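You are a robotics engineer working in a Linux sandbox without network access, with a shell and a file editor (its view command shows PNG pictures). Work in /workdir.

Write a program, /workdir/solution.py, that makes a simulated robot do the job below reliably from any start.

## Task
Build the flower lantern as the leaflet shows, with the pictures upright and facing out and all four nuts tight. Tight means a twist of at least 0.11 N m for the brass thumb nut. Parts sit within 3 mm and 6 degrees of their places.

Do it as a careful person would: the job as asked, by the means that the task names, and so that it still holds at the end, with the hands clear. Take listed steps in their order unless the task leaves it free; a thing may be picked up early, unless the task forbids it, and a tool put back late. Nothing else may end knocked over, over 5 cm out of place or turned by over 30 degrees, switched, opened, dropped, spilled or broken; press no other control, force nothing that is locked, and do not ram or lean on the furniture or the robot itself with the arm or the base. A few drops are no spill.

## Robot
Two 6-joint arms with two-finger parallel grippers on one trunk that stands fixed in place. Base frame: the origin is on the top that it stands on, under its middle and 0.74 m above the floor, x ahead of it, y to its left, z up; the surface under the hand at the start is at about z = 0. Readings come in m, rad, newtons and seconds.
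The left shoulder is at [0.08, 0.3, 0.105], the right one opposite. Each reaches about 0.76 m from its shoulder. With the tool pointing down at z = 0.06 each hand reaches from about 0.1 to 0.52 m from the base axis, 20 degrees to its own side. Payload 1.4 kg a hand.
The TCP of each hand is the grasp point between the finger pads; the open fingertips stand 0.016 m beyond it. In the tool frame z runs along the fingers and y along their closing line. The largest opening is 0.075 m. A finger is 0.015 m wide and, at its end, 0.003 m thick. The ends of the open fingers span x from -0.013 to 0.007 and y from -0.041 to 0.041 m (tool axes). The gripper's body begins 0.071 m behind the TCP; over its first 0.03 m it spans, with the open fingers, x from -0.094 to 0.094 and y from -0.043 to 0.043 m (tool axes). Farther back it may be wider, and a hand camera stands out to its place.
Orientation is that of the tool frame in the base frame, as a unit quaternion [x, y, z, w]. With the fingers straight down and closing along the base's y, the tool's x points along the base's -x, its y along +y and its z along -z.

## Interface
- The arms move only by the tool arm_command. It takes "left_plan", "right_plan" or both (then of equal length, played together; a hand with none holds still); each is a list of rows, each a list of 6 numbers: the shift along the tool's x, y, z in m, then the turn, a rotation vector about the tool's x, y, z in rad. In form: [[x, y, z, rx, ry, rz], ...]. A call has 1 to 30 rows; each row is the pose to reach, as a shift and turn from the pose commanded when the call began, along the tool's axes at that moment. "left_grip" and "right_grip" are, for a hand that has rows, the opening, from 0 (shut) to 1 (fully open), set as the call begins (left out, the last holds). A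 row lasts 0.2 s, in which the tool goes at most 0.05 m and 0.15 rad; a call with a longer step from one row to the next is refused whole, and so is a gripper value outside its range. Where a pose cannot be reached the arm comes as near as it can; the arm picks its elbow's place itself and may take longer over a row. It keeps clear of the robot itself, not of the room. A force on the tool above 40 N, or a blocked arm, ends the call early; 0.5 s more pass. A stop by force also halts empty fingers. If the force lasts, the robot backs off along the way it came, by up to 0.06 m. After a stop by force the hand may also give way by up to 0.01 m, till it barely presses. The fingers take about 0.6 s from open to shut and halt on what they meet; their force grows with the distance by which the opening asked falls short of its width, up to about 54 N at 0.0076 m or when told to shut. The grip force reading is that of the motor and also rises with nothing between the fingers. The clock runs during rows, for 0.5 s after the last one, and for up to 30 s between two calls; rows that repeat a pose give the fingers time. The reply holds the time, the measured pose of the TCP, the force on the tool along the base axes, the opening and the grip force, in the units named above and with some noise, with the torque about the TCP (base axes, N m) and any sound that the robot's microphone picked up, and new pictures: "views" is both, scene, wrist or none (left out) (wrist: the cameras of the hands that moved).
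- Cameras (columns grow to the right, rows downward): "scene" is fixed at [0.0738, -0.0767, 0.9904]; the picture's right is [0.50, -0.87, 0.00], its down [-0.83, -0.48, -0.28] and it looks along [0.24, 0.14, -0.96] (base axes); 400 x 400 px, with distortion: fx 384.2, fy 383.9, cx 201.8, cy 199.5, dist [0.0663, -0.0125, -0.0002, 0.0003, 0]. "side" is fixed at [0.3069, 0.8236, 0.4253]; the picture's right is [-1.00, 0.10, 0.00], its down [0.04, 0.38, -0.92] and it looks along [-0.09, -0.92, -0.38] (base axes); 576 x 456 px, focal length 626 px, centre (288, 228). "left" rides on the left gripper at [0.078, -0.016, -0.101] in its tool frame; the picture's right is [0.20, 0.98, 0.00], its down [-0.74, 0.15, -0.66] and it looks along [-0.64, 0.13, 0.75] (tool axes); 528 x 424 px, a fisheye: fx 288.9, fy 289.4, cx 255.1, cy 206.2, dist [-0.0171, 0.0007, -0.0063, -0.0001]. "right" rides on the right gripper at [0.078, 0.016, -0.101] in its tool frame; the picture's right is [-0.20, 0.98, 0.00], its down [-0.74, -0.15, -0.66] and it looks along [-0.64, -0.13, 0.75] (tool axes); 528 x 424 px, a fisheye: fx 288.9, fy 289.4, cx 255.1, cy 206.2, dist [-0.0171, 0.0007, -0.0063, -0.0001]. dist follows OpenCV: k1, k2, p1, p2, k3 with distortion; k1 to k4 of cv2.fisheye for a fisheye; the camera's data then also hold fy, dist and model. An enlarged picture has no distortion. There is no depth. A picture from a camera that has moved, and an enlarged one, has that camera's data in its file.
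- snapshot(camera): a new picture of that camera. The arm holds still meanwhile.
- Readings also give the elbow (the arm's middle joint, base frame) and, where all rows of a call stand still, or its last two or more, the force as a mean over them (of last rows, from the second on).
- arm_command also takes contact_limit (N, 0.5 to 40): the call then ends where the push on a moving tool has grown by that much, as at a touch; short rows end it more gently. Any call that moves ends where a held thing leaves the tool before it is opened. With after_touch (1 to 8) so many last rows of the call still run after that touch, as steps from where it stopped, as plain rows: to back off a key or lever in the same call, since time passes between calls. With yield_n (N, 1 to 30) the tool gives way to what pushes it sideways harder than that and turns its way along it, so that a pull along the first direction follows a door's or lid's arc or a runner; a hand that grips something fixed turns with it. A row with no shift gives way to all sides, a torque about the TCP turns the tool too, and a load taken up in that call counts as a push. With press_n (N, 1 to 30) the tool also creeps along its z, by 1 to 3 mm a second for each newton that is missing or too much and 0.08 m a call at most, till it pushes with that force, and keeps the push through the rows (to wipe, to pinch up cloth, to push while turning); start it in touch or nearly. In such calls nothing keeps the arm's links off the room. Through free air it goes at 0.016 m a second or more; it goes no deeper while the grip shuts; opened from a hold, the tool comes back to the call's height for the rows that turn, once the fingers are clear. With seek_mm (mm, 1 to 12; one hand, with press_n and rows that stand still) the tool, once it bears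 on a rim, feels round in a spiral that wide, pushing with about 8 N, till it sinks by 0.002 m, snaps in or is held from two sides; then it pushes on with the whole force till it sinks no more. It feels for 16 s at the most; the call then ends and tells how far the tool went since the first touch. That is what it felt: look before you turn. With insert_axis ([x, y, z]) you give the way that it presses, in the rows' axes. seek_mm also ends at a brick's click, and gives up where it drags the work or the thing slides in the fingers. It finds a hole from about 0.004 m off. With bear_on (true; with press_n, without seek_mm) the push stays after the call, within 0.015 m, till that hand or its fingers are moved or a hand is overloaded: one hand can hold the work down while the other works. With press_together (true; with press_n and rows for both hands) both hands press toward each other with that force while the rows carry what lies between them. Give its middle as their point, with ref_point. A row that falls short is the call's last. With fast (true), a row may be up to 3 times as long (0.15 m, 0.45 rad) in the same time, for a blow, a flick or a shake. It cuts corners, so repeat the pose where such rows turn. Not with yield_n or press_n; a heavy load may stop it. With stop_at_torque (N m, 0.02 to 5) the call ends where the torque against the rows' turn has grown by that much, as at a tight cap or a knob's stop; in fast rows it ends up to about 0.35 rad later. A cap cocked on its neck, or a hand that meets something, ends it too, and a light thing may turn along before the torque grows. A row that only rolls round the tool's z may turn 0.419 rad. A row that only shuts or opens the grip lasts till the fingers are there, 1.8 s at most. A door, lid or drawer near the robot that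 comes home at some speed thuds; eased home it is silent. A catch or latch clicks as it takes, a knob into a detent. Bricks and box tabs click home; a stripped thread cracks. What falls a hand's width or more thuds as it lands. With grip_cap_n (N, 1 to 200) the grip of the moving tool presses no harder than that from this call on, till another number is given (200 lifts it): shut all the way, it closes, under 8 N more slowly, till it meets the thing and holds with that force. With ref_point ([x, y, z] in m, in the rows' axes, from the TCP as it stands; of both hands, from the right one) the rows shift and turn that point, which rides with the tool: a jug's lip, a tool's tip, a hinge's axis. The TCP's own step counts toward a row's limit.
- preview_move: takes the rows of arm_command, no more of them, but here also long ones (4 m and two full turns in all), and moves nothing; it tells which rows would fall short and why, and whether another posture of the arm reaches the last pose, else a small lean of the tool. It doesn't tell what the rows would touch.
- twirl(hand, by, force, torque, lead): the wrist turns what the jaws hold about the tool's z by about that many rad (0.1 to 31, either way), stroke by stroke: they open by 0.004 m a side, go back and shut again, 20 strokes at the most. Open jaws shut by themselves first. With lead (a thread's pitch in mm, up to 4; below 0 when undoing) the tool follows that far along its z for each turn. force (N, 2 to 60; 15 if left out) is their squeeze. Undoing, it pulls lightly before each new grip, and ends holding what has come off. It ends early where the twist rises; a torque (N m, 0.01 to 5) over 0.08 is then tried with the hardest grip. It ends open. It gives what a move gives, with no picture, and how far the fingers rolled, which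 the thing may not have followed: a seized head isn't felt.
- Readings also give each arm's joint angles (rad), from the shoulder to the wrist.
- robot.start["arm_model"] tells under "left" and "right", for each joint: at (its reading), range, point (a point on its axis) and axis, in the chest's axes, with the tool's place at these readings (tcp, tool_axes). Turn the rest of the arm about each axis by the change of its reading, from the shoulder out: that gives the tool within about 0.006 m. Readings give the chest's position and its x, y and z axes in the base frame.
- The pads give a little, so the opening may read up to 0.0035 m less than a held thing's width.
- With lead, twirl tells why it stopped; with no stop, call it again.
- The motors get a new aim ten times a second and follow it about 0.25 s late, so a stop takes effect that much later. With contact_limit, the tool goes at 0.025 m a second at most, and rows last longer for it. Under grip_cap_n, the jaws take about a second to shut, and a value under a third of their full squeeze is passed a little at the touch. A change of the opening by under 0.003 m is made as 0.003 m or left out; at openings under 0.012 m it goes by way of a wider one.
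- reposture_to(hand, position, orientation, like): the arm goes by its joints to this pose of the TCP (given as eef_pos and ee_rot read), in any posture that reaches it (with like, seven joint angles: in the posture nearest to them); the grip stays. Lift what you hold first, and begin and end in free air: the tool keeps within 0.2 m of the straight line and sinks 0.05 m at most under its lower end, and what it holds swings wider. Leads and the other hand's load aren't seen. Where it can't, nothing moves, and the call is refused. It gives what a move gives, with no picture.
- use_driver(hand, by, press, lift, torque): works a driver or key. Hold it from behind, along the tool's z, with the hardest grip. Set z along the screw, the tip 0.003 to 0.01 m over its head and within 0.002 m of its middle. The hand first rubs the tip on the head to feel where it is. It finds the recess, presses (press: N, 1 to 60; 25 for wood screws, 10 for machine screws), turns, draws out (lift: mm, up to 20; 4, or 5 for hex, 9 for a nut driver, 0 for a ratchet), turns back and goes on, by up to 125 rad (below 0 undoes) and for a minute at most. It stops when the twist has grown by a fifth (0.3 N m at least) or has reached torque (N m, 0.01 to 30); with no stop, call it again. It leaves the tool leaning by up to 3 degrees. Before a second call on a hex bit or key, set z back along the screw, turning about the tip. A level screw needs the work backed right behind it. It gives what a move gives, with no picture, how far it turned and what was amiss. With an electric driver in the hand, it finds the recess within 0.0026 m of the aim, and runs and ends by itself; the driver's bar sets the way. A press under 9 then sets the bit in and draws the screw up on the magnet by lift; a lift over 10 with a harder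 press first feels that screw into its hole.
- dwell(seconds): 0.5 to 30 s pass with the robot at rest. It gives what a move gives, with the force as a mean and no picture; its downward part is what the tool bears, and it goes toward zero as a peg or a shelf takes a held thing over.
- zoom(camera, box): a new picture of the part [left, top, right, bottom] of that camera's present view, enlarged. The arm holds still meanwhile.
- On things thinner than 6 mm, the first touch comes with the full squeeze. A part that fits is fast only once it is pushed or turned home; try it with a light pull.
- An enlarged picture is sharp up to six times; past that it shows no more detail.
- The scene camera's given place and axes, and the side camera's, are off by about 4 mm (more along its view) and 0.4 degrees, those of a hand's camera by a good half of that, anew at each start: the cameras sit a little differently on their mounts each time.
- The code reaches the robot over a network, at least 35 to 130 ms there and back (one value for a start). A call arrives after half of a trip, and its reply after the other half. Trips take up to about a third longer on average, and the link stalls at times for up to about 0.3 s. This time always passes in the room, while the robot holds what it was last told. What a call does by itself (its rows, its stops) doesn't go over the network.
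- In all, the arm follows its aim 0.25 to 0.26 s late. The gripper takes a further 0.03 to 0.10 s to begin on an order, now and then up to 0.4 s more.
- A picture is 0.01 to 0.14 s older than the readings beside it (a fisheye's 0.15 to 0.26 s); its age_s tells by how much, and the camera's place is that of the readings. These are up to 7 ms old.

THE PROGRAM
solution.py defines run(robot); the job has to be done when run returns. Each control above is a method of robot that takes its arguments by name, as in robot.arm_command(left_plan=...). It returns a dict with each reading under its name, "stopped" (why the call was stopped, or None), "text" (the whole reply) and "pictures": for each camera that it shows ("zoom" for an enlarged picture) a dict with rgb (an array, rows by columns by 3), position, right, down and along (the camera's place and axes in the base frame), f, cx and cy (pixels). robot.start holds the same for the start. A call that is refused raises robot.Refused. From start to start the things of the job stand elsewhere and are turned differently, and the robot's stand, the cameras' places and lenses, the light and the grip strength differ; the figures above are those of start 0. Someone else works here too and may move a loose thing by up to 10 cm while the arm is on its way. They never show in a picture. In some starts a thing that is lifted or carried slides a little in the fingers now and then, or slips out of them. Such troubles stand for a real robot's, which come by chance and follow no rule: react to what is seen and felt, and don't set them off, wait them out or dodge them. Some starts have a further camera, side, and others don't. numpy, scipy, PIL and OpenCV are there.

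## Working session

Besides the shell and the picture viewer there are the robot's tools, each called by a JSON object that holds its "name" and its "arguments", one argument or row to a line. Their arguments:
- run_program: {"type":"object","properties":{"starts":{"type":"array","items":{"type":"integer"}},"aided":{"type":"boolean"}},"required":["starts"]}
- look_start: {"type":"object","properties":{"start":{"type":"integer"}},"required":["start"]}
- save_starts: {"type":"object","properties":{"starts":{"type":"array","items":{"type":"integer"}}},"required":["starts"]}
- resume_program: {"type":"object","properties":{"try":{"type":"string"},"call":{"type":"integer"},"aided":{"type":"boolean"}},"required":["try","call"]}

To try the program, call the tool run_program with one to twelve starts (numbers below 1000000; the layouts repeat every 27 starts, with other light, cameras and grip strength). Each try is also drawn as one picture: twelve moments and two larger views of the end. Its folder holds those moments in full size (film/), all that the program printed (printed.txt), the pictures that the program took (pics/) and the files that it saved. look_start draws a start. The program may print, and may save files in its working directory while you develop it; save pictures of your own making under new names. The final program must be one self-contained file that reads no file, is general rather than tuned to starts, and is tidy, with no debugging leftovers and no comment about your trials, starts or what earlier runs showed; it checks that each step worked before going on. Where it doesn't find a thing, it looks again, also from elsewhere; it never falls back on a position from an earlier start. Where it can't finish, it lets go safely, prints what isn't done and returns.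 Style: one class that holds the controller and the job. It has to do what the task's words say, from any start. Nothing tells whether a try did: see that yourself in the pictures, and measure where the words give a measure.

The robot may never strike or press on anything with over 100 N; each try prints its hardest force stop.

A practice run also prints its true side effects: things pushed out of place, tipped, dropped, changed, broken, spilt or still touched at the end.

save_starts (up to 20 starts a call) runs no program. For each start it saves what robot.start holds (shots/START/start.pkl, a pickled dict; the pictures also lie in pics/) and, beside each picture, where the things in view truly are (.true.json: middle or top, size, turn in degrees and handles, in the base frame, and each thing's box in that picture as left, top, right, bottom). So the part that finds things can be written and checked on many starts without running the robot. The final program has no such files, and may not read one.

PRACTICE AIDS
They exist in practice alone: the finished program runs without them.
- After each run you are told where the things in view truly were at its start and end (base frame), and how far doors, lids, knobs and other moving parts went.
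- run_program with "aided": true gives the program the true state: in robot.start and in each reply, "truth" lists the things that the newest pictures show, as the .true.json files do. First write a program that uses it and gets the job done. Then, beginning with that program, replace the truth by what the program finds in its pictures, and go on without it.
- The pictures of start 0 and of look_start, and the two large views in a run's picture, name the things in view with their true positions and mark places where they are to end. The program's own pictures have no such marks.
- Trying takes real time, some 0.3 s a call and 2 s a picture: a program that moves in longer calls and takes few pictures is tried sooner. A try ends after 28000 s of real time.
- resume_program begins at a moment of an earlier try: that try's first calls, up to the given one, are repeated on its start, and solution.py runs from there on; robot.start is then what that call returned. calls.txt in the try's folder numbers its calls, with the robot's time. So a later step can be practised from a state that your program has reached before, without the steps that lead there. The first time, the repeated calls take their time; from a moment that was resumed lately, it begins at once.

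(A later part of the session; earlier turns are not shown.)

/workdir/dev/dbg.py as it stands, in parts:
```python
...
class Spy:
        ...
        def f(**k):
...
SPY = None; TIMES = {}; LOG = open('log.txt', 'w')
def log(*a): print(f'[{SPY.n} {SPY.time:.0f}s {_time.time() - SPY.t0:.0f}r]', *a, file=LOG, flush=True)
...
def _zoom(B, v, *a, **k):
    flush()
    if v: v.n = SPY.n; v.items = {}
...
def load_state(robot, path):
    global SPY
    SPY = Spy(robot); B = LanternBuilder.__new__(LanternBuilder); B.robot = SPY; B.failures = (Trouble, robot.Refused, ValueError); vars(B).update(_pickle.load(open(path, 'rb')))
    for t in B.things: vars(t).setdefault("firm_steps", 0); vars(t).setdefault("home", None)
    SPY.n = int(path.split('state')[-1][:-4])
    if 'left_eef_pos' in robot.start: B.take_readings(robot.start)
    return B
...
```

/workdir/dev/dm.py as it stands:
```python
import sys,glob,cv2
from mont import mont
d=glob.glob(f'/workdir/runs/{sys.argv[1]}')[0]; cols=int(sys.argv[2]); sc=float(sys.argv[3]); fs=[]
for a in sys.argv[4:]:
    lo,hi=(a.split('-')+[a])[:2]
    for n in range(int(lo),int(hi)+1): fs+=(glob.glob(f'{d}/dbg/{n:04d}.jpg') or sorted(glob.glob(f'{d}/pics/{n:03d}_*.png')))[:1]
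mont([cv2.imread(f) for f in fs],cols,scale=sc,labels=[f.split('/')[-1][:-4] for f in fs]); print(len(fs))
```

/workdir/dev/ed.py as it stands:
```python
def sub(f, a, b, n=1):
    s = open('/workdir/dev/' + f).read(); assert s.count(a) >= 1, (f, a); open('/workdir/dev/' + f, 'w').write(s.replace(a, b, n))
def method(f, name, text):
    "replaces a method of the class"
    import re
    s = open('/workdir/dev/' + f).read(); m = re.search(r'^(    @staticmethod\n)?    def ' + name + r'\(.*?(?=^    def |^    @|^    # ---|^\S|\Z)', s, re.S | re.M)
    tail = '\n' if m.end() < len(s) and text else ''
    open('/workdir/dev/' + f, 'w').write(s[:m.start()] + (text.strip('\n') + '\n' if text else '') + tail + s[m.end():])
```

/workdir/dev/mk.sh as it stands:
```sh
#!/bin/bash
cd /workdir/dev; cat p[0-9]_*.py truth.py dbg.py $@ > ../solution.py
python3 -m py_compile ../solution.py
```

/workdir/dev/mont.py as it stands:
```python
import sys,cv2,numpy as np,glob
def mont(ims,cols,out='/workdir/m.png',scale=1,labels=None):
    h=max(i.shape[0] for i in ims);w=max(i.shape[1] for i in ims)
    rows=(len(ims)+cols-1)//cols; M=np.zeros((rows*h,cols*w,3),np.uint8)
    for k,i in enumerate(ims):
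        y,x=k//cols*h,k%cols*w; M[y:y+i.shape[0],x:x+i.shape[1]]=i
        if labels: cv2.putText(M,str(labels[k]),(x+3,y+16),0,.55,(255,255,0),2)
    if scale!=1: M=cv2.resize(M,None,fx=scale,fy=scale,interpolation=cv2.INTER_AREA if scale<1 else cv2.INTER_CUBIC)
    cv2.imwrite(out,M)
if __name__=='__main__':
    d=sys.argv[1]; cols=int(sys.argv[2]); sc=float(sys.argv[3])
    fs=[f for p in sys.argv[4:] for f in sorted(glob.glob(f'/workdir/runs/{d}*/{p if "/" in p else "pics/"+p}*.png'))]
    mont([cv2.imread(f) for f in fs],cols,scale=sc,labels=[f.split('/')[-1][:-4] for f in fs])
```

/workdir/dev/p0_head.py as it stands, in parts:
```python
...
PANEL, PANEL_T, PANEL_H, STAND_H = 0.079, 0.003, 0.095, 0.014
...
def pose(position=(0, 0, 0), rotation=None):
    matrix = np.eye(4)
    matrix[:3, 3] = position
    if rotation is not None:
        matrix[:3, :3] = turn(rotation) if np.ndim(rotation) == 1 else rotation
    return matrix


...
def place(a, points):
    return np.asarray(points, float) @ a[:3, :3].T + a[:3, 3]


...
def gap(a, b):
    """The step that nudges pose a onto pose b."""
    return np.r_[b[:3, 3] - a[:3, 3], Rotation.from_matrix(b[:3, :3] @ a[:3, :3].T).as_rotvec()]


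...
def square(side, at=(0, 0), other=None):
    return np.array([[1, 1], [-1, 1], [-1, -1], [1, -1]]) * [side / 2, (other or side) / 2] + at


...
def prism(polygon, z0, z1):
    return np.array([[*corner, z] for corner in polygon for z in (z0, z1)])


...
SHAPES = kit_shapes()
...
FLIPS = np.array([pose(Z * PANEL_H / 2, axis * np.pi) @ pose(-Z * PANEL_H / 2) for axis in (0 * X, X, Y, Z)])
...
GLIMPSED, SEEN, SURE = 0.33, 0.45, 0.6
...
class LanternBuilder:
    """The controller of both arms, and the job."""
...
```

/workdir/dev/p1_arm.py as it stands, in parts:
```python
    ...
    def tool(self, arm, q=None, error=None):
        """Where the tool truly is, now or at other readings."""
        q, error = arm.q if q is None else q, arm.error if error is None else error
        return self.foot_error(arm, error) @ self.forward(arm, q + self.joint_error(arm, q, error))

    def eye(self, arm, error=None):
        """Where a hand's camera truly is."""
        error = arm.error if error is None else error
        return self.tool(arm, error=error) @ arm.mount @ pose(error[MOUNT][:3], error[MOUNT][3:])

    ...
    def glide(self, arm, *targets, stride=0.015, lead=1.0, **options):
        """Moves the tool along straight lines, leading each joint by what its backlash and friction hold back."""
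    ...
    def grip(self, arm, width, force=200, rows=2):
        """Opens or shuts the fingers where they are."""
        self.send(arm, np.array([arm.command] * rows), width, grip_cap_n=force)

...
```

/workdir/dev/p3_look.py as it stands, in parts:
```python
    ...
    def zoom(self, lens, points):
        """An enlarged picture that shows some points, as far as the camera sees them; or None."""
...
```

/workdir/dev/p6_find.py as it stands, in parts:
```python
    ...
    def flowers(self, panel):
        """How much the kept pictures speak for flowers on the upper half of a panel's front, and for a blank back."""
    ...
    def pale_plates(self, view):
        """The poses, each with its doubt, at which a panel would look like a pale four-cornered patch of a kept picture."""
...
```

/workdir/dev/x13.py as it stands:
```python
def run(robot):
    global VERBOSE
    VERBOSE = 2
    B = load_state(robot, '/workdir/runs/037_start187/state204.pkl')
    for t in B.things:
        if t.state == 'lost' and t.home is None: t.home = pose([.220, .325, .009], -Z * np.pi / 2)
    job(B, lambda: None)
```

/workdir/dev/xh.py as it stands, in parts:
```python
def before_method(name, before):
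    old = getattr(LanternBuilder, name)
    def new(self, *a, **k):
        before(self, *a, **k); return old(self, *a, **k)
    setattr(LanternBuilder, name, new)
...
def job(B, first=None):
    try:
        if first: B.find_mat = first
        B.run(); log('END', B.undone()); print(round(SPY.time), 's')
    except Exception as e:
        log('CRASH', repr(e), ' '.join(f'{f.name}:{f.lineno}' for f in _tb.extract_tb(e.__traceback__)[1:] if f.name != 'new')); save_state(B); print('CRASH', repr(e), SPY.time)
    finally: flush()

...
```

{"name": "resume_program", "arguments": {
  "try": "037_start187",
  "call": 204,
  "aided": true
}}

```text
start 187: the program crashed; ended at 328 s after 31 calls; force stops 0; side effects: none; picture: runs/038_start187/film.png
truly, at the start (base frame, m): lantern base middle [0.261, 0.105, 0.077], turned 24.0 degrees; battery candle middle [0.431, 0.046, 0.04], turned -110.0 degrees; grooved corner post middle [0.219, 0.225, 0.06], turned -90.0 degrees; grooved corner post middle [0.283, 0.225, 0.06], turned -90.0 degrees; grooved corner post middle [0.347, 0.225, 0.06], turned -90.0 degrees; grooved corner post middle [0.411, 0.225, 0.06], turned -90.0 degrees; flower panel middle [0.222, 0.325, 0.056], turned -90.0 degrees; flower panel middle [0.286, 0.325, 0.056], turned -90.0 degrees; flower panel middle [0.35, 0.325, 0.056], turned -90.0 degrees; flower panel middle [0.414, 0.325, 0.056], turned -90.0 degrees; lantern top frame middle [0.375, -0.06, 0.022], turned -90.0 degrees; lantern roof middle [0.141, -0.068, 0.025], turned 40.0 degrees; brass thumb nut middle [0.445, -0.144, 0.016], turned -14.0 degrees; brass thumb nut middle [0.447, 0.155, 0.016], turned -16.0 degrees; brass thumb nut middle [0.211,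 -0.01, 0.016], turned 90.0 degrees; brass thumb nut middle [0.178, -0.144, 0.016], turned -110.0 degrees
truly, at the end (base frame, m): lantern base middle [0.261, 0.105, 0.077], turned 23.0 degrees; battery candle middle [0.261, 0.105, 0.056], turned -87.0 degrees; grooved corner post middle [0.237, 0.046, 0.076], turned -156.0 degrees; grooved corner post middle [0.321, 0.082, 0.076], turned -156.0 degrees; grooved corner post middle [0.202, 0.129, 0.076], turned -157.0 degrees; grooved corner post middle [0.285, 0.164, 0.076], turned -156.0 degrees; flower panel middle [0.192, 0.317, 0.019], turned -92.0 degrees; flower panel middle [0.286, 0.325, 0.056], turned -90.0 degrees; flower panel middle [0.35, 0.325, 0.056], turned -90.0 degrees; flower panel middle [0.414, 0.325, 0.056], turned -90.0 degrees; lantern top frame middle [0.375, -0.06, 0.022], turned -90.0 degrees; lantern roof middle [0.14, -0.068, 0.025], turned 39.0 degrees; brass thumb nut middle [0.445, -0.144, 0.016], turned -14.0 degrees; brass thumb nut middle [0.447, 0.155, 0.016], turned -16.0 degrees; brass thumb nut middle [0.211, -0.01, 0.016], turned 90.0 degrees; brass thumb nut middle [0.178, -0.144, 0.016], turned -110.0 degrees
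Traceback (most recent call last):
  File "solution.py", line 2328, in job
    B.run(); log('END', B.undone()); print(round(SPY.time), 's')
    ~~~~~^^
  File "solution.py", line 2159, in run
    self.build()
    ~~~~~~~~~~^^
  File "solution.py", line 2138, in build
    self.survey()
    ~~~~~~~~~~~^^
  File "solution.py", line 2226, in new
    r = old(self, *a, **k); after(self, r, *a, **k); return r
                            ~~~~~^^^^^^^^^^^^^^^^^^
  File "solution.py", line 2321, in <lambda>
    wrap_method('survey', lambda B, r: (log('SURVEYED lost:', [t.kind for t in B.lost()]), save_state(B)))
                                                                                           ~~~~~~~~~~^^^
  File "solution.py", line 2267, in save_state
    flush(); _pickle.dump({k: v for k, v in vars(B).items() if k not in ('robot', 'failures')}, open(f'state{SPY.n}.pkl', 'wb')); log('STATE saved', {k: round(v) for k, v in TIMES.items()}, 'cpu', round(_time.process_time()))
             ~~~~~~~~~~~~^^^^^^^^^^^^^^^^^^^^^^^^^^^^^^^^^^^^^^^^^^^^^^^^^^^^^^^^^^^^^^^^^^^^^^^^^^^^^^^^^^^^^^^^^^^^^^^^^^^^^^^
AttributeError: Can't get local object 'run.<locals>.<lambda>'

During handling of the above exception, another exception occurred:

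Traceback (most recent call last):
  File "solution.py", line 2355, in run
    job(B, lambda: None)
    ~~~^^^^^^^^^^^^^^^^^
  File "solution.py", line 2330, in job
    log('CRASH', repr(e), ' '.join(f'{f.name}:{f.lineno}' for f in _tb.extract_tb(e.__traceback__)[1:] if f.name != 'new')); save_state(B); print('CRASH', repr(e), SPY.time)
                                                                                                                             ~~~~~~~~~~^^^
  File "solution.py", line 2267, in save_state
    flush(); _pickle.dump({k: v for k, v in vars(B).items() if k not in ('robot', 'failures')}, open(f'state{SPY.n}.pkl', 'wb')); log('STATE saved', {k: round(v) for k, v in TIMES.items()}, 'cpu', round(_time.process_time()))
             ~~~~~~~~~~~~^^^^^^^^^^^^^^^^^^^^^^^^^^^^^^^^^^^^^^^^^^^^^^^^^^^^^^^^^^^^^^^^^^^^^^^^^^^^^^^^^^^^^^^^^^^^^^^^^^^^^^^
AttributeError: Can't get local object 'run.<locals>.<lambda>'
```

```bash
cd /workdir/dev; sed -i "s/not in ('robot', 'failures')/not in ('robot', 'failures', 'find_mat')/" dbg.py; ./mk.sh xh.py x13.py; cut -c1-200 ../runs/038_start187/log.txt | tail -40; cd ../runs/038_start187; ls pics | tail -20
```

```text
[208 272s 8r]    grid left [-1.38 -0.58 -0.49]mm [ 0.13 -0.48  0.03]deg 1.0 sd [ 0.16  0.21  0.18]
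[208 272s 8r] explored left 1
[211 275s 13r]    grid left [ 0.   -0.03 -0.2 ]mm [-0.07  0.16  0.13]deg 0.98 sd [ 0.25  0.27  0.22]
[211 275s 13r] explored left 2
[211 275s 15r]    fit panel lost [-11.74  -3.45   0.75]mm [ 0.82 -1.59 -1.86]deg share 0.96 96
[211 275s 15r] FALLEN? lost [ 217.  319.   83.] up [-0.06 -0.    1.  ] n [ 1.   -0.    0.06] T[ 24.7   1.7  63.9] tilt 3.3/111
[214 281s 22r]    grid left [ 0.48 -0.71 -0.06]mm [ 0.08 -0.02  0.13]deg 0.99 sd [ 0.4   0.34  0.36]
[214 281s 22r] explored left 3
[214 281s 23r]    fit panel lost [-8.23 -3.27 -2.07]mm [ 1.54 -1.12 -0.69]deg share 0.82 104
[214 281s 23r] FALLEN? lost [ 217.  319.   83.] up [-0.06 -0.    1.  ] n [ 1.   -0.    0.06] T[ 24.7   1.7  63.9] tilt 3.3/111
[217 287s 30r]    grid left [ 0.04 -0.59  0.12]mm [-0.02  0.08 -0.1 ]deg 0.99 sd [ 0.33  0.38  0.32]
[217 287s 30r] explored left 4
[217 287s 32r] FALLEN? lost [ 217.  319.   83.] up [-0.06 -0.    1.  ] n [ 1.   -0.    0.06] T[ 24.7   1.7  63.9] tilt 3.3/111
[220 295s 40r]    grid left [ 0.19  0.38 -0.17]mm [-0.07  0.05  0.15]deg 0.99 sd [ 0.33  0.3   0.27]
[220 295s 40r] explored left 5
[220 295s 42r] FALLEN? lost [ 217.  319.   83.] up [-0.06 -0.    1.  ] n [ 1.   -0.    0.06] T[ 24.7   1.7  63.9] tilt 3.3/111
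[223 301s 48r]    grid left [-0.52  0.76 -0.18]mm [-0.41 -0.31  0.04]deg 0.98 sd [ 0.42  0.29  0.5 ]
[223 301s 48r] explored left 6
[223 301s 51r] FALLEN? lost [ 217.  319.   83.] up [-0.06 -0.    1.  ] n [ 1.   -0.    0.06] T[ 24.7   1.7  63.9] tilt 3.3/111
[226 306s 57r]    grid left [-0.05  0.06 -0.06]mm [ 0.06  0.04 -0.05]deg 0.99 sd [ 0.33  0.26  0.28]
[226 306s 57r] explored left 7
[226 306s 60r] FALLEN? lost [ 217.  319.   83.] up [-0.06 -0.    1.  ] n [ 1.   -0.    0.06] T[ 24.7   1.7  63.9] tilt 3.3/111
[229 312s 66r]    grid left [-0.07 -0.41 -0.  ]mm [ 0.09  0.   -0.1 ]deg 0.98 sd [ 0.52  0.39  0.51]
[229 312s 66r] explored left 8
[229 312s 69r] FALLEN? lost [ 217.  319.   83.] up [-0.06 -0.    1.  ] n [ 1.   -0.    0.06] T[ 24.7   1.7  63.9] tilt 3.3/111
[232 319s 76r]    grid left [-1.47 -0.46 -0.08]mm [ 0.15 -0.42 -0.04]deg 1.0 sd [ 0.17  0.25  0.29]
[232 319s 77r] explored left 9
[232 319s 79r]    fit panel lost [-1.55  5.04  0.6 ]mm [-0.89 -1.09  1.39]deg share 0.41 206
[232 319s 79r] FALLEN? lost [ 217.  319.   83.] up [-0.06 -0.    1.  ] n [ 1.   -0.    0.06] T[ 24.7   1.7  63.9] tilt 3.3/111
[235 328s 88r]    grid left [ 0.09 -0.24 -0.22]mm [-0.14  0.    0.  ]deg 1.0 sd [ 0.19  0.17  0.15]
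[235 328s 89r] explored left 10
[235 328s 92r] FALLEN? lost [ 217.  319.   83.] up [-0.06 -0.    1.  ] n [ 1.   -0.    0.06] T[ 24.7   1.7  63.9] tilt 3.3/111
[235 328s 92r] SURVEYED lost: ['panel']
[235 328s 92r] CRASH AttributeError("Can't get local object 'run.<locals>.<lambda>'") run:2159 build:2138 <lambda>:2321 save_state:2267
256_zoom.json
256_zoom.png
257_zoom.json
257_zoom.png
259_zoom.json
259_zoom.png
260_zoom.json
260_zoom.png
262_zoom.json
262_zoom.png
263_zoom.json
263_zoom.png
266_zoom.json
266_zoom.png
267_zoom.json
267_zoom.png
269_zoom.json
269_zoom.png
270_zoom.json
270_zoom.png
```

```bash
cd /workdir/runs/038_start187; ls pics | head -8; ls dbg; python3 - <<'E'
import cv2,glob,numpy as np
fs=sorted(glob.glob('pics/*_zoom.png'),key=lambda f:int(f.split('/')[-1].split('_')[0]))[-20:][1::2]
ims=[cv2.resize(cv2.imread(f)[::-1,::-1],(380,380)) for f in fs]
cv2.imwrite('/workdir/m.png',np.vstack([np.hstack(ims[:5]),np.hstack(ims[5:])]))
E
cat /workdir/dev/p2_see.py
```

```text
239_zoom.json
239_zoom.png
240_zoom.json
240_zoom.png
242_zoom.json
242_zoom.png
243_zoom.json
243_zoom.png
    # ------------------------------------------------------------------ cameras

    @staticmethod
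    def make_view(camera, picture):
        u, _, vt = np.linalg.svd(np.array([picture["right"], picture["down"], picture["along"]], float).T)
        read = pose(picture["position"], u @ vt)
        rgb = cv2.GaussianBlur(np.asarray(picture["rgb"], np.float32), (0, 0), 0.8)
        return Record(camera=camera, rgb=rgb, read=read, pose=read, model=picture.get("model"),
                      dist=picture.get("dist"), f=np.array([picture["f"], picture.get("fy", picture["f"])]),
                      c=np.array([picture["cx"], picture["cy"]]) - 0.5, size=np.array(rgb.shape[1::-1]),
                      fields={}, hand=[])

    @staticmethod
    def project(view, points):
        p = (np.asarray(points, float) - view.pose[:3, 3]) @ view.pose[:3, :3]
        if view.model == "fisheye":
            angle = np.arctan2(np.linalg.norm(p[..., :2], axis=-1), p[..., 2])[..., None]
            return unit(p[..., :2]) * angle * (1 + view.dist[0] * angle ** 2) * view.f + view.c
        flat = p[..., :2] / np.maximum(p[..., 2:], 1e-4)
        if view.model:
            flat = flat * (1 + view.dist[0] * np.minimum((flat ** 2).sum(-1, keepdims=True), 1))
        return flat * view.f + view.c

    @staticmethod
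    def rays(view, pixels):
        """The directions, in the camera's axes, of pixels of an enlarged picture."""
        flat = (np.asarray(pixels, float) - view.c) / view.f
        return unit(np.concatenate([flat, np.ones_like(flat[..., :1])], -1))

    def on_level(self, view, pixels, z):
        rays = self.rays(view, pixels) @ view.pose[:3, :3].T
        return view.pose[:3, 3] + rays * (z - view.pose[2, 3]) / np.minimum(rays[..., 2:], -1e-3)

    @staticmethod
    def sample(image, pixels):
        pixels = np.asarray(pixels, np.float32)
        return cv2.remap(image, pixels if pixels.ndim == 3 else pixels[None], None, cv2.INTER_LINEAR,
                         borderMode=cv2.BORDER_REPLICATE)

    @staticmethod
    def is_green(rgb):
        r, g, b = np.moveaxis(rgb + 4, -1, 0)
        return (g > 1.2 * r) & (g > 1.02 * b) & (b > 0.85 * r)

    # ------------------------------------------------------------------ a camera's place, from the mat's grid

    def grid_points(self, view):
        """Rays to points on the grid's lines, and for each the mat's axis that its line crosses."""
        green = self.is_green(cv2.GaussianBlur(view.rgb, (0, 0), 1.0))
        green = cv2.erode(green.astype(np.uint8), np.ones((5, 5), np.uint8), borderValue=0)
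        rows, columns = np.nonzero(green[::6, ::6])
        pixels, axes = [np.zeros((0, 2))], [np.zeros(0, int)]
        seen = place(inverse(self.mat), self.on_level(view, np.c_[columns, rows] * 6, MAT_TOP))[:, :2]
        seen = seen[(abs(seen) < MAT_HALF + 0.03).all(1)]
        if len(seen) > 30 and np.ptp(seen, axis=0).min() > 0.01:
            grey, step = np.log(view.rgb.sum(-1) + 20), 0.4 * MM
            for axis in (0, 1):
                def pixel(a, b):
                    return self.project(view, self.mat[:3, 3] + a[..., None] * self.mat[:3, axis]
                                        + b[..., None] * self.mat[:3, 1 - axis]).astype(np.float32)
                across = np.arange(seen[:, axis].min(), seen[:, axis].max(), step)
                along = np.arange(seen[:, 1 - axis].min(), seen[:, 1 - axis].max(), MM)
                flat = pixel(*np.meshgrid(across, along))
                free = cv2.erode(cv2.remap(green, flat, None, cv2.INTER_NEAREST), np.ones((7, 11), np.uint8),
                                 borderValue=0)[::4] > 0
                level = cv2.blur(self.sample(grey, flat), (1, 7))[::4]
                level = ndimage.gaussian_filter1d(level, 1.3, axis=1)
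                left, right = level - np.roll(level, 4, 1), level - np.roll(level, -4, 1)
                ridge = left + right
                i, j = np.nonzero((free & (np.minimum(left, right) > 0.012)
                                   & (ridge == cv2.dilate(ridge, np.ones((1, 41), np.uint8))))[:, 1:-1])
                a, b, c = ridge[i, j], ridge[i, j + 1], ridge[i, j + 2]
                pixels.append(pixel(across[j + 1] + 0.5 * step * (a - c) / np.minimum(a - 2 * b + c, -1e-6), along[::4][i]))
                axes.append(np.full(len(i), axis))
        return self.rays(view, np.concatenate(pixels)), np.concatenate(axes)

    def grid_misfit(self, camera, rays, axes):
        """How far each grid point lies from its line, the change of that with the camera's pose, and its range."""
        directions, across = rays @ camera[:3, :3].T, self.mat[:3, :3].T[axes]
        reach = directions * (camera[2, 3] - MAT_TOP) / np.maximum(-directions[:, 2:], 1e-3)
        coordinate = ((camera[:3, 3] + reach - self.mat[:3, 3]) * across).sum(1) + axes * PITCH / 2
        index = np.floor(coordinate / PITCH)
        odd = np.where(axes == 0, np.isin(index, ODD_LINES[0]), np.isin(index, ODD_LINES[1]))
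        slope = across - np.outer((directions * across).sum(1) / np.minimum(directions[:, 2], -1e-3), Z)
        return (coordinate - (index + 0.5) * PITCH + (odd - 0.5) * 0.48 * MM, np.c_[slope, np.cross(reach, slope)],
                np.linalg.norm(reach, axis=1) * np.linalg.norm(slope, axis=1))

    def fit_grid(self, view, prior):
        """The camera's pose that puts the grid points on the lines, with its information matrix; or None."""
        rays, axes = self.grid_points(view)
        if min(np.sum(axes == 0), np.sum(axes == 1)) < 8 or len(axes) < 40:
            return None
        some = self.rng.permutation(len(axes))[:240]
        count = int(np.clip(2e7 * np.trace(prior[3:, 3:]) - 200, 1, 12000))
        steps = self.rng.normal(size=(count, 6)) @ np.linalg.cholesky(prior).T
        steps[0] = 0
        turned = Rotation.from_rotvec(steps[:, 3:]).as_matrix().transpose(0, 2, 1)
        directions = (rays[some] @ view.pose[:3, :3].T @ turned @ self.mat[:3, :3]).astype(np.float32)
        phase = (directions[:, np.arange(len(some)), axes[some]] / np.maximum(-directions[..., 2], 0.05)
                 * (view.pose[2, 3] + steps[:, 2:3] - MAT_TOP).astype(np.float32) * np.float32(2 * np.pi / PITCH))
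        member = np.eye(2)[axes[some]]
        order = np.argsort(-np.hypot(np.cos(phase) @ member, np.sin(phase) @ member).sum(1))
        best, hold = None, np.linalg.inv(prior) / 25
        for step in steps[order[:4]]:
            camera = nudge(view.pose, step)
            wave = np.exp(2j * np.pi * self.grid_misfit(camera, rays, axes)[0] / PITCH) @ np.eye(2)[axes]
            camera[:3, 3] -= self.mat[:3, :2] @ np.angle(wave) * PITCH / (2 * np.pi)
            for width in np.array([3, 2, 1.5, 1, 0.7, 0.5, 0.4, 0.3, 0.3]) * MM:
                misfit, slope, distance = self.grid_misfit(camera, rays, axes)
                noise = np.hypot(0.25 * distance / view.f[0], 0.05 * MM)
                weight = (1 + (misfit / np.maximum(width, 2 * noise)) ** 2) ** -2 / noise ** 2
                information = slope.T @ (slope * weight[:, None])
                camera = nudge(camera, -np.linalg.solve(information + hold, slope.T @ (weight * misfit)))
            share = np.mean(abs(misfit) < np.minimum(3 * noise, 1.2 * MM))
            if share > 0.6 and (best is None or share > best.share):
                best = Record(pose=camera, information=information / 4, share=share)
        if best:
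            lines = np.round((best.pose[:3, 3] - view.pose[:3, 3]) @ self.mat[:3, :2] / PITCH)
            best.pose[:3, 3] -= self.mat[:3, :2] @ lines * PITCH
        return best

    # ------------------------------------------------------------------ a part's place, from its edges

    @staticmethod
    def hidden(eye, points, blockers):
        """Which points lie behind or in one of the blockers: each a pose, the planes of a solid and a margin."""
        covered = np.zeros(len(points), bool)
        for at, planes, margin in blockers:
            normals = planes[:, :3] @ at[:3, :3].T
            start = normals @ (eye - at[:3, 3]) + planes[:, 3] - margin
            rate = (points - eye) @ normals.T + 1e-12
            cut = -start / rate
            enter, leave = np.where(rate < 0, cut, 0).max(1), np.where(rate > 0, cut, 9).min(1)
            covered |= (enter < leave) & (leave > 0) & (enter < 1 - 2.5 * MM / np.linalg.norm(points - eye, axis=1))
        return covered

    def outline(self, view, edges, at, blockers=None):
        """A shape's edge samples in a view: which show, their pixels, normals and motion with the pose."""
        eye, axes = view.pose[:3, 3], at[:3, :3].T
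        points, along, face_a, face_b = place(at, edges[:, :3]), *(edges[:, i:i + 3] @ axes for i in (3, 6, 9))
        sight = eye - points
        sees_a, sees_b = [(unit(sight) * face).sum(1) for face in (face_a, face_b)]
        is_barrel, outward = ~edges[:, 6:9].any(1), unit(np.cross(along, sight))
        sign = np.where(is_barrel, edges[:, 11], np.sign((outward * (face_a + face_b)).sum(1)))
        bulge = np.where((~is_barrel & (np.minimum(sees_a, sees_b) > 0))[:, None], unit(face_a + face_b), outward * sign[:, None])
        points = points + edges[:, 12:] * (bulge - (face_a + face_b) * ~is_barrel[:, None])
        pixels = self.project(view, points)
        local = (points - eye) @ view.pose[:3, :3]
        depth = np.maximum(local[:, 2], 1e-3)
        shift = (view.pose[:3, :2].T - (local[:, :2] / depth[:, None])[..., None] * view.pose[:3, 2]) * (view.f[0] / depth)[:, None, None]
        tangent = (shift @ along[..., None])[..., 0]
        scale = view.f[0] / depth
        shows = ((is_barrel | (np.maximum(sees_a, sees_b) > 0.1)) & (depth > 0.02) & (np.linalg.norm(tangent, axis=1) > 0.25 * scale)
                 & (pixels > 3).all(1) & (pixels < view.size - 4).all(1))
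        if blockers and shows.any():
            shows[shows] = ~self.hidden(eye, points[shows], blockers)
        return Record(shows=shows, points=points, pixels=pixels, normals=unit(tangent[:, ::-1] * [1, -1]), scale=scale,
                      motion=np.concatenate([shift, np.cross((points - at[:3, 3])[:, None], shift)], -1))

    @staticmethod
    def edge_field(view, blur):
        """Thin edges as vectors of twice their direction, blurred so that a clear edge still peaks at about 1."""
        if 0 not in view.fields:
            dx, dy = [cv2.Sobel(view.rgb, cv2.CV_32F, i, 1 - i) / 8 for i in (1, 0)]
            tensor = cv2.GaussianBlur(np.dstack([(dx * dx - dy * dy).sum(-1), (2 * dx * dy).sum(-1)]), (0, 0), 0.8)
            size = np.sqrt(np.hypot(tensor[..., 0], tensor[..., 1])) + 1e-6
            angle = 0.5 * np.arctan2(tensor[..., 1], tensor[..., 0])
            here = np.dstack(np.meshgrid(*[np.arange(n, dtype=np.float32) for n in view.size]))
            across = np.dstack([np.cos(angle), np.sin(angle)])
            crest = np.all([size >= cv2.remap(size, here + s * across, None, cv2.INTER_LINEAR) for s in (1, -1)], axis=0)
            view.grain = float(np.median(size))
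            floor = 3.5 * view.grain + 0.008 * view.rgb.sum(-1)
            view.fields[0] = tensor * (crest / (size ** 2 + floor ** 2))[..., None]
        if blur not in view.fields:
            field = cv2.GaussianBlur(view.fields[0], (0, 0), blur) * 2.5 * blur
            view.fields[blur] = field / np.maximum(np.hypot(field[..., :1], field[..., 1:]), 1)
        return view.fields[blur]

    def search(self, views, edges, at, prior, blockers):
        """The pose within the prior whose edges meet the most edges in the pictures, by annealed sampling."""
        root, seen = np.linalg.cholesky(prior), []
        for view, blocking in zip(views, blockers):
            trace = self.outline(view, edges, at, blocking)
            some = self.rng.permutation(np.flatnonzero(trace.shows))[:220]
            if len(some) > 5:
                (nx, ny), motion = trace.normals[some].T, trace.motion[some] @ root
                seen.append((view, trace.pixels[some], motion, np.c_[nx * nx - ny * ny, 2 * nx * ny].astype(np.float32),
                             np.sqrt((motion ** 2).sum((1, 2)).mean())))
        if not seen:
            return at
        kept, width, widest = np.zeros((1, 6)), 1.3, max(entry[4] for entry in seen)
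        while True:
            count = 1500 if len(kept) == 1 else 500
            draws = np.r_[kept, kept[self.rng.integers(len(kept), size=count)] + width * self.rng.normal(size=(count, 6))]
            score = 0
            for view, pixels, motion, double, extent in seen:
                field = self.edge_field(view, min((1.2, 2.0, 3.5, 6.0), key=lambda b: abs(b - 0.25 * width * extent)))
                moved = pixels + (draws @ motion.reshape(-1, 6).T).reshape(len(draws), -1, 2)
                score = score + np.maximum((self.sample(field, moved) * double).sum(-1), 0).sum(1)
            score = score / sum(len(entry[1]) for entry in seen) - 0.004 * (draws ** 2).sum(1)
            kept, width = draws[np.argsort(-score)[:25]], width * 0.55
            if width * widest < 1.0:
                return nudge(at, root @ kept[0])

    def match(self, view, trace, reach):
        """For the samples that show: the offset in pixels to the nearest clear edge, and how clear it is."""
        self.edge_field(view, 0)
        pixels, normals = trace.pixels[trace.shows], trace.normals[trace.shows]
        offsets = np.arange(-reach - 2, reach + 2.1, 0.5)
        track = pixels[:, None] + offsets[:, None] * normals[:, None]
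        rows = [self.sample(view.rgb, track + s * normals[:, None, ::-1] * [1, -1]) for s in (-1.5, 0, 1.5)]
        profile = sum(rows) / 3
        across = np.linalg.norm(profile[:, 3:] - profile[:, :-3], axis=-1) / 1.5
        along = np.linalg.norm(rows[0] - rows[2], axis=-1)[:, 2:-1] / 3
        floor = 2.5 * view.grain + 0.005 * profile.sum(-1)[:, 2:-1]
        clear = (across ** 2 / (across ** 2 + floor ** 2) * (across > 1.5 * along))[:, 1:-1]
        a, b, c = across[:, :-2], across[:, 1:-1], across[:, 2:]
        where = offsets[2:-3] + 0.25 + 0.25 * (a - c) / np.minimum(a - 2 * b + c, -1e-6)
        peak = (b >= a) & (b > c) & (b > 0.25 * b.max(1, keepdims=True))
        pick = np.arange(len(b)), np.argmax(peak * clear * np.exp(-0.5 * np.minimum((where / reach) ** 2, 50)), axis=1)
        return np.clip(where[pick], -20, 20), (peak * clear)[pick]

    def fit(self, thing, views, mean, prior):
        """Fits a thing's edges in the pictures, within a prior round a pose: its pose and the share of edges that were met."""
        def blockers(at):
            return [others + [(at, planes, -0.8 * MM) for planes in thing.shape.solids] + view.hand for view in views]

        edges, others, hold = thing.shape.edges, self.blockers(thing), np.linalg.inv(prior)
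        at = self.search(views, edges, mean, prior, blockers(mean))
        showing = [self.outline(view, edges, at, blocking).shows for view, blocking in zip(views, blockers(at))]
        for reach in (4.0, 3.0, 2.5, 2.0, 2.0, 2.0):
            information, pull, met = hold.copy(), hold @ gap(at, mean), [np.zeros(0)]
            for view, shows in zip(views, showing):
                trace = self.outline(view, edges, at)
                trace.shows &= shows
                if trace.shows.any():
                    offset, clear = self.match(view, trace, reach)
                    noise = np.hypot(0.35, 0.08 * MM * trace.scale[trace.shows])
                    weight = clear ** 2 / (1 + (offset / (0.75 * reach * noise)) ** 2) ** 2 / (2 * noise) ** 2
                    slope = (trace.normals[trace.shows, None] @ trace.motion[trace.shows])[:, 0]
                    information += slope.T @ (slope * weight[:, None])
                    pull += slope.T @ (weight * offset)
                    met.append((clear > 0.4) & (abs(offset) < 0.4 + 1.6 * noise))
            at = nudge(at, np.linalg.solve(information, pull))
        met = np.concatenate(met)
        return Record(pose=at, count=len(met), share=met.sum() / max(len(met), 12))
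```

View /workdir/m.png

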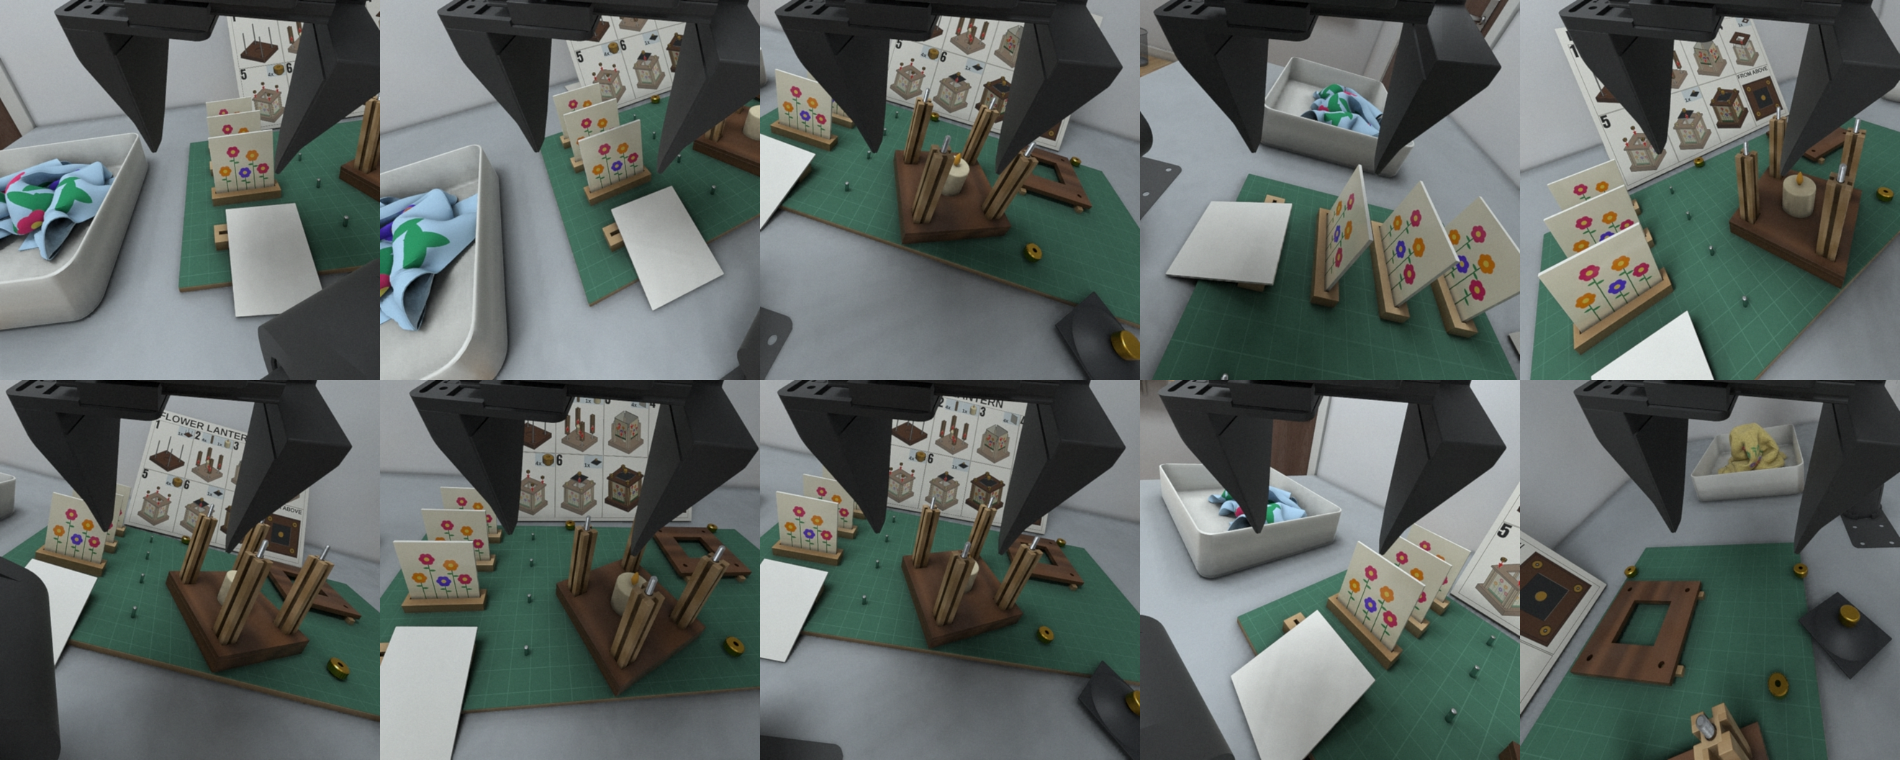

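```bash
cd /workdir/dev; python3 - <<'E'
from ed import *
method('p6_find.py','detect_fallen','''
    def detect_fallen(self, panel):
        """Looks for a panel that has left its stand in the kept pictures; unless they show its top, it has turned the least way."""
        last, panel.shape, tried, fits = panel.pose, SHAPES["panel"], [], []
        others = KDTree([place(thing.pose, Z * PANEL_H / 2) for thing in self.things if thing.kind == "panel" and thing.state != "lost"] + [Z])
        for _, at, doubt in sorted((plate for view in self.views for plate in self.pale_plates(view)), key=lambda plate: plate[0]):
            middle = place(at, Z * PANEL_H / 2)
            mark = np.r_[middle, 0.05 * np.outer(at[:3, 1], at[:3, 1]).ravel(), 0.02 * np.outer(at[:3, 2], at[:3, 2]).ravel()]
            if (len(tried) < 10 and np.linalg.norm(middle - last[:3, 3]) < 0.35 and others.query(middle)[0] > 0.02
                    and all(np.linalg.norm(mark - other) > 0.015 for other in tried)):
                tried.append(mark)
                fits.append(self.fit(panel, self.views, self.fit(panel, self.views, at, doubt).pose, doubt / 9))
        fit = max(fits, key=lambda fit: fit.share * (fit.share * fit.count > 90), default=None)
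        if fit and fit.share > SURE and fit.share * fit.count > 90:
            scores = [self.flowers(panel) - 6 * np.linalg.norm(gap(last, panel.pose)[3:]) for panel.pose in fit.pose @ FLIPS]
            panel.pose, panel.state = fit.pose @ FLIPS[np.argmax(scores)], "fallen"
''')
E
cat >> xh.py <<'E'
def _dump(B, p):
    _pickle.dump({k: ([Record(**{**vars(w), 'fields': {}, 'rgb': w.rgb.astype(np.float16), 'items': {}}) for w in v] if k == 'views' else v) for k, v in vars(B).items() if k not in ('robot', 'failures', 'find_mat')}, open(f'views{SPY.n}.pkl', 'wb'))
before_method('detect_fallen', _dump)
E
cat > x13.py <<'E'
def run(robot):
    global VERBOSE
    VERBOSE = 2
    B = load_state(robot, '/workdir/runs/037_start187/state204.pkl')
    before_method('advance', lambda B, k: k == 'panel' and SPY.n < 700 or 1 / 0)
    job(B, lambda: None)
E
./mk.sh xh.py x13.py
```

```text
(no output)
```

{"name": "resume_program", "arguments": {
  "try": "037_start187",
  "call": 204,
  "aided": true
}}

```text
start 187: the program ran to its end; ended at 483 s after 156 calls; force stops 0; side effects: none; picture: runs/039_start187/film.png
truly, at the start (base frame, m): lantern base middle [0.261, 0.105, 0.077], turned 24.0 degrees; battery candle middle [0.431, 0.046, 0.04], turned -110.0 degrees; grooved corner post middle [0.219, 0.225, 0.06], turned -90.0 degrees; grooved corner post middle [0.283, 0.225, 0.06], turned -90.0 degrees; grooved corner post middle [0.347, 0.225, 0.06], turned -90.0 degrees; grooved corner post middle [0.411, 0.225, 0.06], turned -90.0 degrees; flower panel middle [0.222, 0.325, 0.056], turned -90.0 degrees; flower panel middle [0.286, 0.325, 0.056], turned -90.0 degrees; flower panel middle [0.35, 0.325, 0.056], turned -90.0 degrees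; flower panel middle [0.414, 0.325, 0.056], turned -90.0 degrees; lantern top frame middle [0.375, -0.06, 0.022], turned -90.0 degrees; lantern roof middle [0.141, -0.068, 0.025], turned 40.0 degrees; brass thumb nut middle [0.445, -0.144, 0.016], turned -14.0 degrees; brass thumb nut middle [0.447, 0.155, 0.016], turned -16.0 degrees; brass thumb nut middle [0.211, -0.01, 0.016], turned 90.0 degrees; brass thumb nut middle [0.178, -0.144, 0.016], turned -110.0 degrees
truly, at the end (base frame, m): lantern base middle [0.295, 0.119, 0.077], turned -24.0 degrees; battery candle middle [0.294, 0.12, 0.056], turned -134.0 degrees; grooved corner post middle [0.235, 0.096, 0.076], turned 156.0 degrees; grooved corner post middle [0.317, 0.06, 0.076], turned 158.0 degrees; grooved corner post middle [0.272, 0.179, 0.076], turned 156.0 degrees; grooved corner post middle [0.354, 0.142, 0.076], turned 154.0 degrees; flower panel middle [0.18, 0.312, 0.016], turned -96.0 degrees; flower panel middle [0.254, 0.138, 0.079], turned -115.0 degrees; flower panel middle [0.335, 0.102, 0.079], turned 66.0 degrees; flower panel middle [0.313, 0.161, 0.079], turned 155.0 degrees; lantern top frame middle [0.375, -0.06, 0.022], turned -90.0 degrees; lantern roof middle [0.14, -0.068, 0.025], turned 39.0 degrees; brass thumb nut middle [0.445, -0.144, 0.016], turned -14.0 degrees; brass thumb nut middle [0.447, 0.155, 0.016], turned -16.0 degrees; brass thumb nut middle [0.211, -0.01, 0.016], turned 90.0 degrees; brass thumb nut middle [0.178, -0.144, 0.016], turned -110.0 degrees
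Trying again: the panel is not in the fingers
Trying again: no panel can be brought to its place
Trying again: no panel can be brought to its place
Trying again: no panel can be brought to its place
Trying again: no panel can be brought to its place
Trying again: no panel can be brought to its place
Trying again: no panel can be brought to its place
Trying again: no panel can be brought to its place
Trying again: no panel can be brought to its place
Trying again: no panel can be brought to its place
Trying again: no panel can be brought to its place
Trying again: no panel can be brought to its place
Trying again: no panel can be brought to its place
Giving up: the same step keeps failing
Not done: panel, frame, nut, roof
483 s
```

```bash
cd /workdir/runs/039_start187; grep -E "FALLEN|==|TROUBLE|PINCH|SURV|fit panel (lost|fallen)|not settled|STOP|TEXT" log.txt | cut -c1-220 | head -60; awk '/SCOOP/{f=1} f{print; n++} n>14{exit}' log.txt | cut -c1-200; ls dbg | tail
```

```text
[211 275s 14r]    fit panel lost [-1.73  1.71  5.04]mm [-2.07 -1.96 -0.04]deg share 0.93 226
[211 275s 14r]    fit panel lost [-0.    0.    0.01]mm [-0.02 -0.02 -0.01]deg share 0.93 226
[211 275s 15r]    fit panel lost [-0.23  0.13  0.36]mm [-0.1   0.13 -0.03]deg share 0.4 294
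[211 275s 15r] FALLEN? fallen [ 189.  313.   19.] up [-0.93  0.04 -0.36] n [-0.36  0.    0.93] T[-2.6 -3.8 -0.2] tilt 110.9/111
[211 275s 15r] SURVEYED lost: []
[211 275s 15r] == SCOOP left cost 4.7 gape 37 slant 60 [ 29.23   0.    12.  ] fallen [ 189.  313.   19.] up [-0.93  0.04 -0.36] n [-0.36  0.    0.93] T[-2.6 -3.8 -0.2] tilt 110.9/111
[214 283s 22r]    fit panel fallen [ 0.03 -0.01 -0.42]mm [ 0.14  0.29  0.03]deg share 0.81 331
[218 295s 41r] TROUBLE the panel is not in the fingers advance:2082 scoop:1629 pinch:1610 lift:1519 check_hold:1433
[227 307s 58r]    fit panel lost [-2.25 -1.78  4.07]mm [ 1.28 -1.8   0.89]deg share 0.72 235
[227 307s 58r]    fit panel lost [-0.2   0.09  0.37]mm [ 0.46 -0.62  0.34]deg share 0.76 235
[227 307s 58r] FALLEN? fallen [ 177.  309.   16.] up [-0.95  0.11 -0.31] n [-0.31 -0.    0.95] T[-3.2 -3.1 -0.4] tilt 107.8/106
[227 307s 58r] SURVEYED lost: []
[227 307s 58r] == INSTALL panel left at [ 280.01  321.07    8.98] lean 20 cost 1.6
[261 350s 158r] == INSTALL panel left at [ 343.89  321.1     8.97] lean 20 cost 1.5
[292 392s 252r] == STEER panel left at [ 216.65   83.07   31.08] lean 15 cost 3.1 turn -50 [ 34.08   9.4 ]
[316 417s 332r] == INSTALL panel left at [ 407.83  321.13    8.99] lean 20 cost 1.3
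[346 458s 423r] TROUBLE no panel can be brought to its place advance:2102
[348 463s 426r] TROUBLE no panel can be brought to its place advance:2102
[349 464s 428r] TROUBLE no panel can be brought to its place advance:2102
[350 466s 430r] TROUBLE no panel can be brought to its place advance:2102
[351 467s 431r] TROUBLE no panel can be brought to its place advance:2102
[352 469s 433r] TROUBLE no panel can be brought to its place advance:2102
[353 470s 435r] TROUBLE no panel can be brought to its place advance:2102
[354 472s 436r] TROUBLE no panel can be brought to its place advance:2102
[355 473s 438r] TROUBLE no panel can be brought to its place advance:2102
[356 475s 440r] TROUBLE no panel can be brought to its place advance:2102
[357 476s 441r] TROUBLE no panel can be brought to its place advance:2102
[358 478s 443r] TROUBLE no panel can be brought to its place advance:2102
[211 275s 15r] == SCOOP left cost 4.7 gape 37 slant 60 [ 29.23   0.    12.  ] fallen [ 189.  313.   19.] up [-0.93  0.04 -0.36] n [-0.36  0.    0.93] T[-2.6 -3.8 -0.2] tilt 110.9/111
[214 283s 22r]    grid left [ 0.69 -0.   -0.44]mm [ 0.18 -0.35  0.04]deg 1.0 sd [ 0.21  0.16  0.1 ]
[214 283s 22r]    fit panel fallen [ 0.03 -0.01 -0.42]mm [ 0.14  0.29  0.03]deg share 0.81 331
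[218 295s 41r] TROUBLE the panel is not in the fingers advance:2082 scoop:1629 pinch:1610 lift:1519 check_hold:1433
[220 298s 44r] STATE saved {'arm_command': 33, 'zoom': 4} cpu 7
[224 304s 51r]    grid left [-0.76  0.24  0.2 ]mm [-0.1  -0.47  0.13]deg 1.0 sd [ 0.16  0.22  0.31]
[224 304s 51r] explored left 1
[227 307s 56r]    grid left [ 0.51 -0.5  -0.3 ]mm [ 0.11  0.06  0.25]deg 0.99 sd [ 0.31  0.23  0.27]
[227 307s 56r] explored left 2
[227 307s 58r]    fit panel lost [-2.25 -1.78  4.07]mm [ 1.28 -1.8   0.89]deg share 0.72 235
[227 307s 58r]    fit panel lost [-0.2   0.09  0.37]mm [ 0.46 -0.62  0.34]deg share 0.76 235
[227 307s 58r] FALLEN? fallen [ 177.  309.   16.] up [-0.95  0.11 -0.31] n [-0.31 -0.    0.95] T[-3.2 -3.1 -0.4] tilt 107.8/106
[227 307s 58r] SURVEYED lost: []
[227 307s 58r] STATE saved {'arm_command': 40, 'zoom': 7} cpu 11
[227 307s 58r] == INSTALL panel left at [ 280.01  321.07    8.98] lean 20 cost 1.6
0323.jpg
0324.jpg
0327.jpg
0328.jpg
0330.jpg
0331.jpg
0341.jpg
0342.jpg
0345.jpg
0346.jpg
```

```bash
cd /workdir/runs/039_start187; sed -n 208,222p calls.txt | cut -c1-250; ls . film | head -60; python3 /workdir/dev/dm.py 039_start187 2 1 213-214
```

```text
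208 272.2 s zoom
209 274.9 s arm_command
210 275.2 s zoom
211 275.4 s zoom
212 282.8 s arm_command
213 283.1 s zoom
214 283.2 s zoom
215 284.6 s arm_command
216 286.6 s arm_command
217 292.8 s arm_command
218 295.0 s arm_command
219 296.2 s arm_command
220 298.4 s arm_command
221 300.4 s arm_command
222 303.7 s arm_command
.:
calls.txt
dbg
film
film.png
log.txt
pics
printed.txt
solution.py
state211.pkl
state220.pkl
state227.pkl
state261.pkl
state292.pkl
state316.pkl
state346.pkl
state348.pkl
state349.pkl
state350.pkl
state351.pkl
state352.pkl
state353.pkl
state354.pkl
state355.pkl
state356.pkl
state357.pkl
state358.pkl
state359.pkl
views211.pkl
views227.pkl

film:
00_263s.png
01_283s.png
02_298s.png
03_316s.png
04_334s.png
05_357s.png
06_376s.png
07_396s.png
08_417s.png
09_439s.png
10_463s.png
11_483s.png
2
```

View /workdir/m.png

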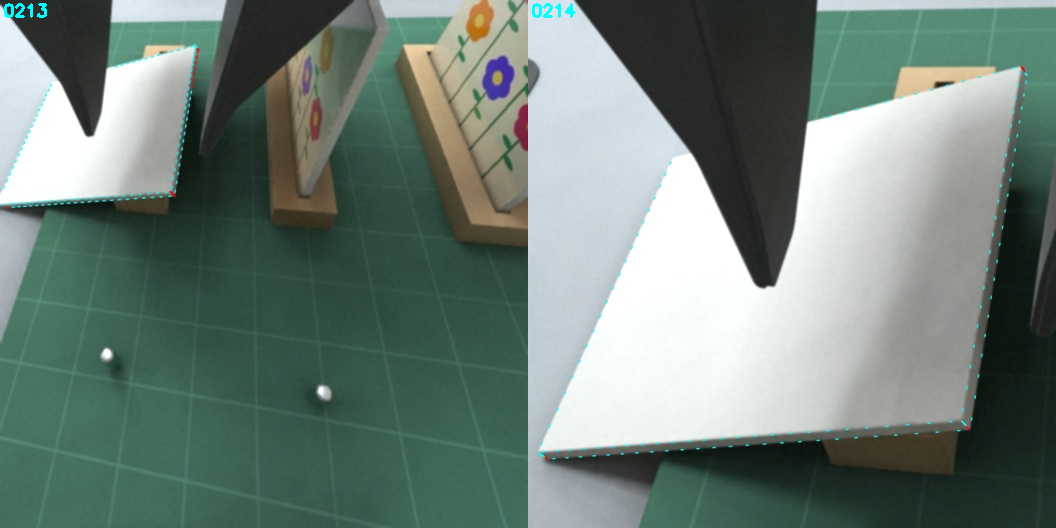

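```bash
cd /workdir/dev; cat > x14.py <<'E'
def snap(B, arm, panel, tag):
    v = B.zoom(arm.lens if not setattr(arm.lens, 'pose', B.eye(arm)) else 0, place(B.tool(arm), prism(square(.07), -.01, .06)))
    cv2.imwrite(f'x{SPY.n}.png', np.clip(v.rgb, 0, 255).astype(np.uint8)[::-1, ::-1, ::-1])
    ts = [t for t in SPY.truth if t['name'].endswith('panel')]; t = min(ts, key=lambda t: np.linalg.norm(t['centre'] - B.tool(arm)[:3, 3] + X * .03))
    log('SNAP', tag, 'open', round(arm.opening * 1e3, 1), 'ff', SPY.last[arm.name + '_finger_force'], 'tool', B.tool(arm)[:3, 3] * 1e3, 'F', arm.force, t['centre'], t['tilt'])
def pinch(B, arm, panel, held, height):
    snap(B, arm, panel, 'open')
    B.grip(arm, arm.width - .012, rows=1); snap(B, arm, panel, 'contact')
    for i in range(6):
        B.glide(arm, pose(Z * .016) @ B.tool(arm), stride=.008, hold=0, width=0, grip_cap_n=10); snap(B, arm, panel, 'up')
    B.grip(arm, 0, 40); snap(B, arm, panel, 'firm')
    1 / 0
LanternBuilder.pinch = pinch
def run(robot):
    global VERBOSE
    VERBOSE = 2
    B = load_state(robot, '/workdir/runs/037_start187/state204.pkl')
    job(B, lambda: None)
E
./mk.sh xh.py x14.py
```

```text
(no output)
```

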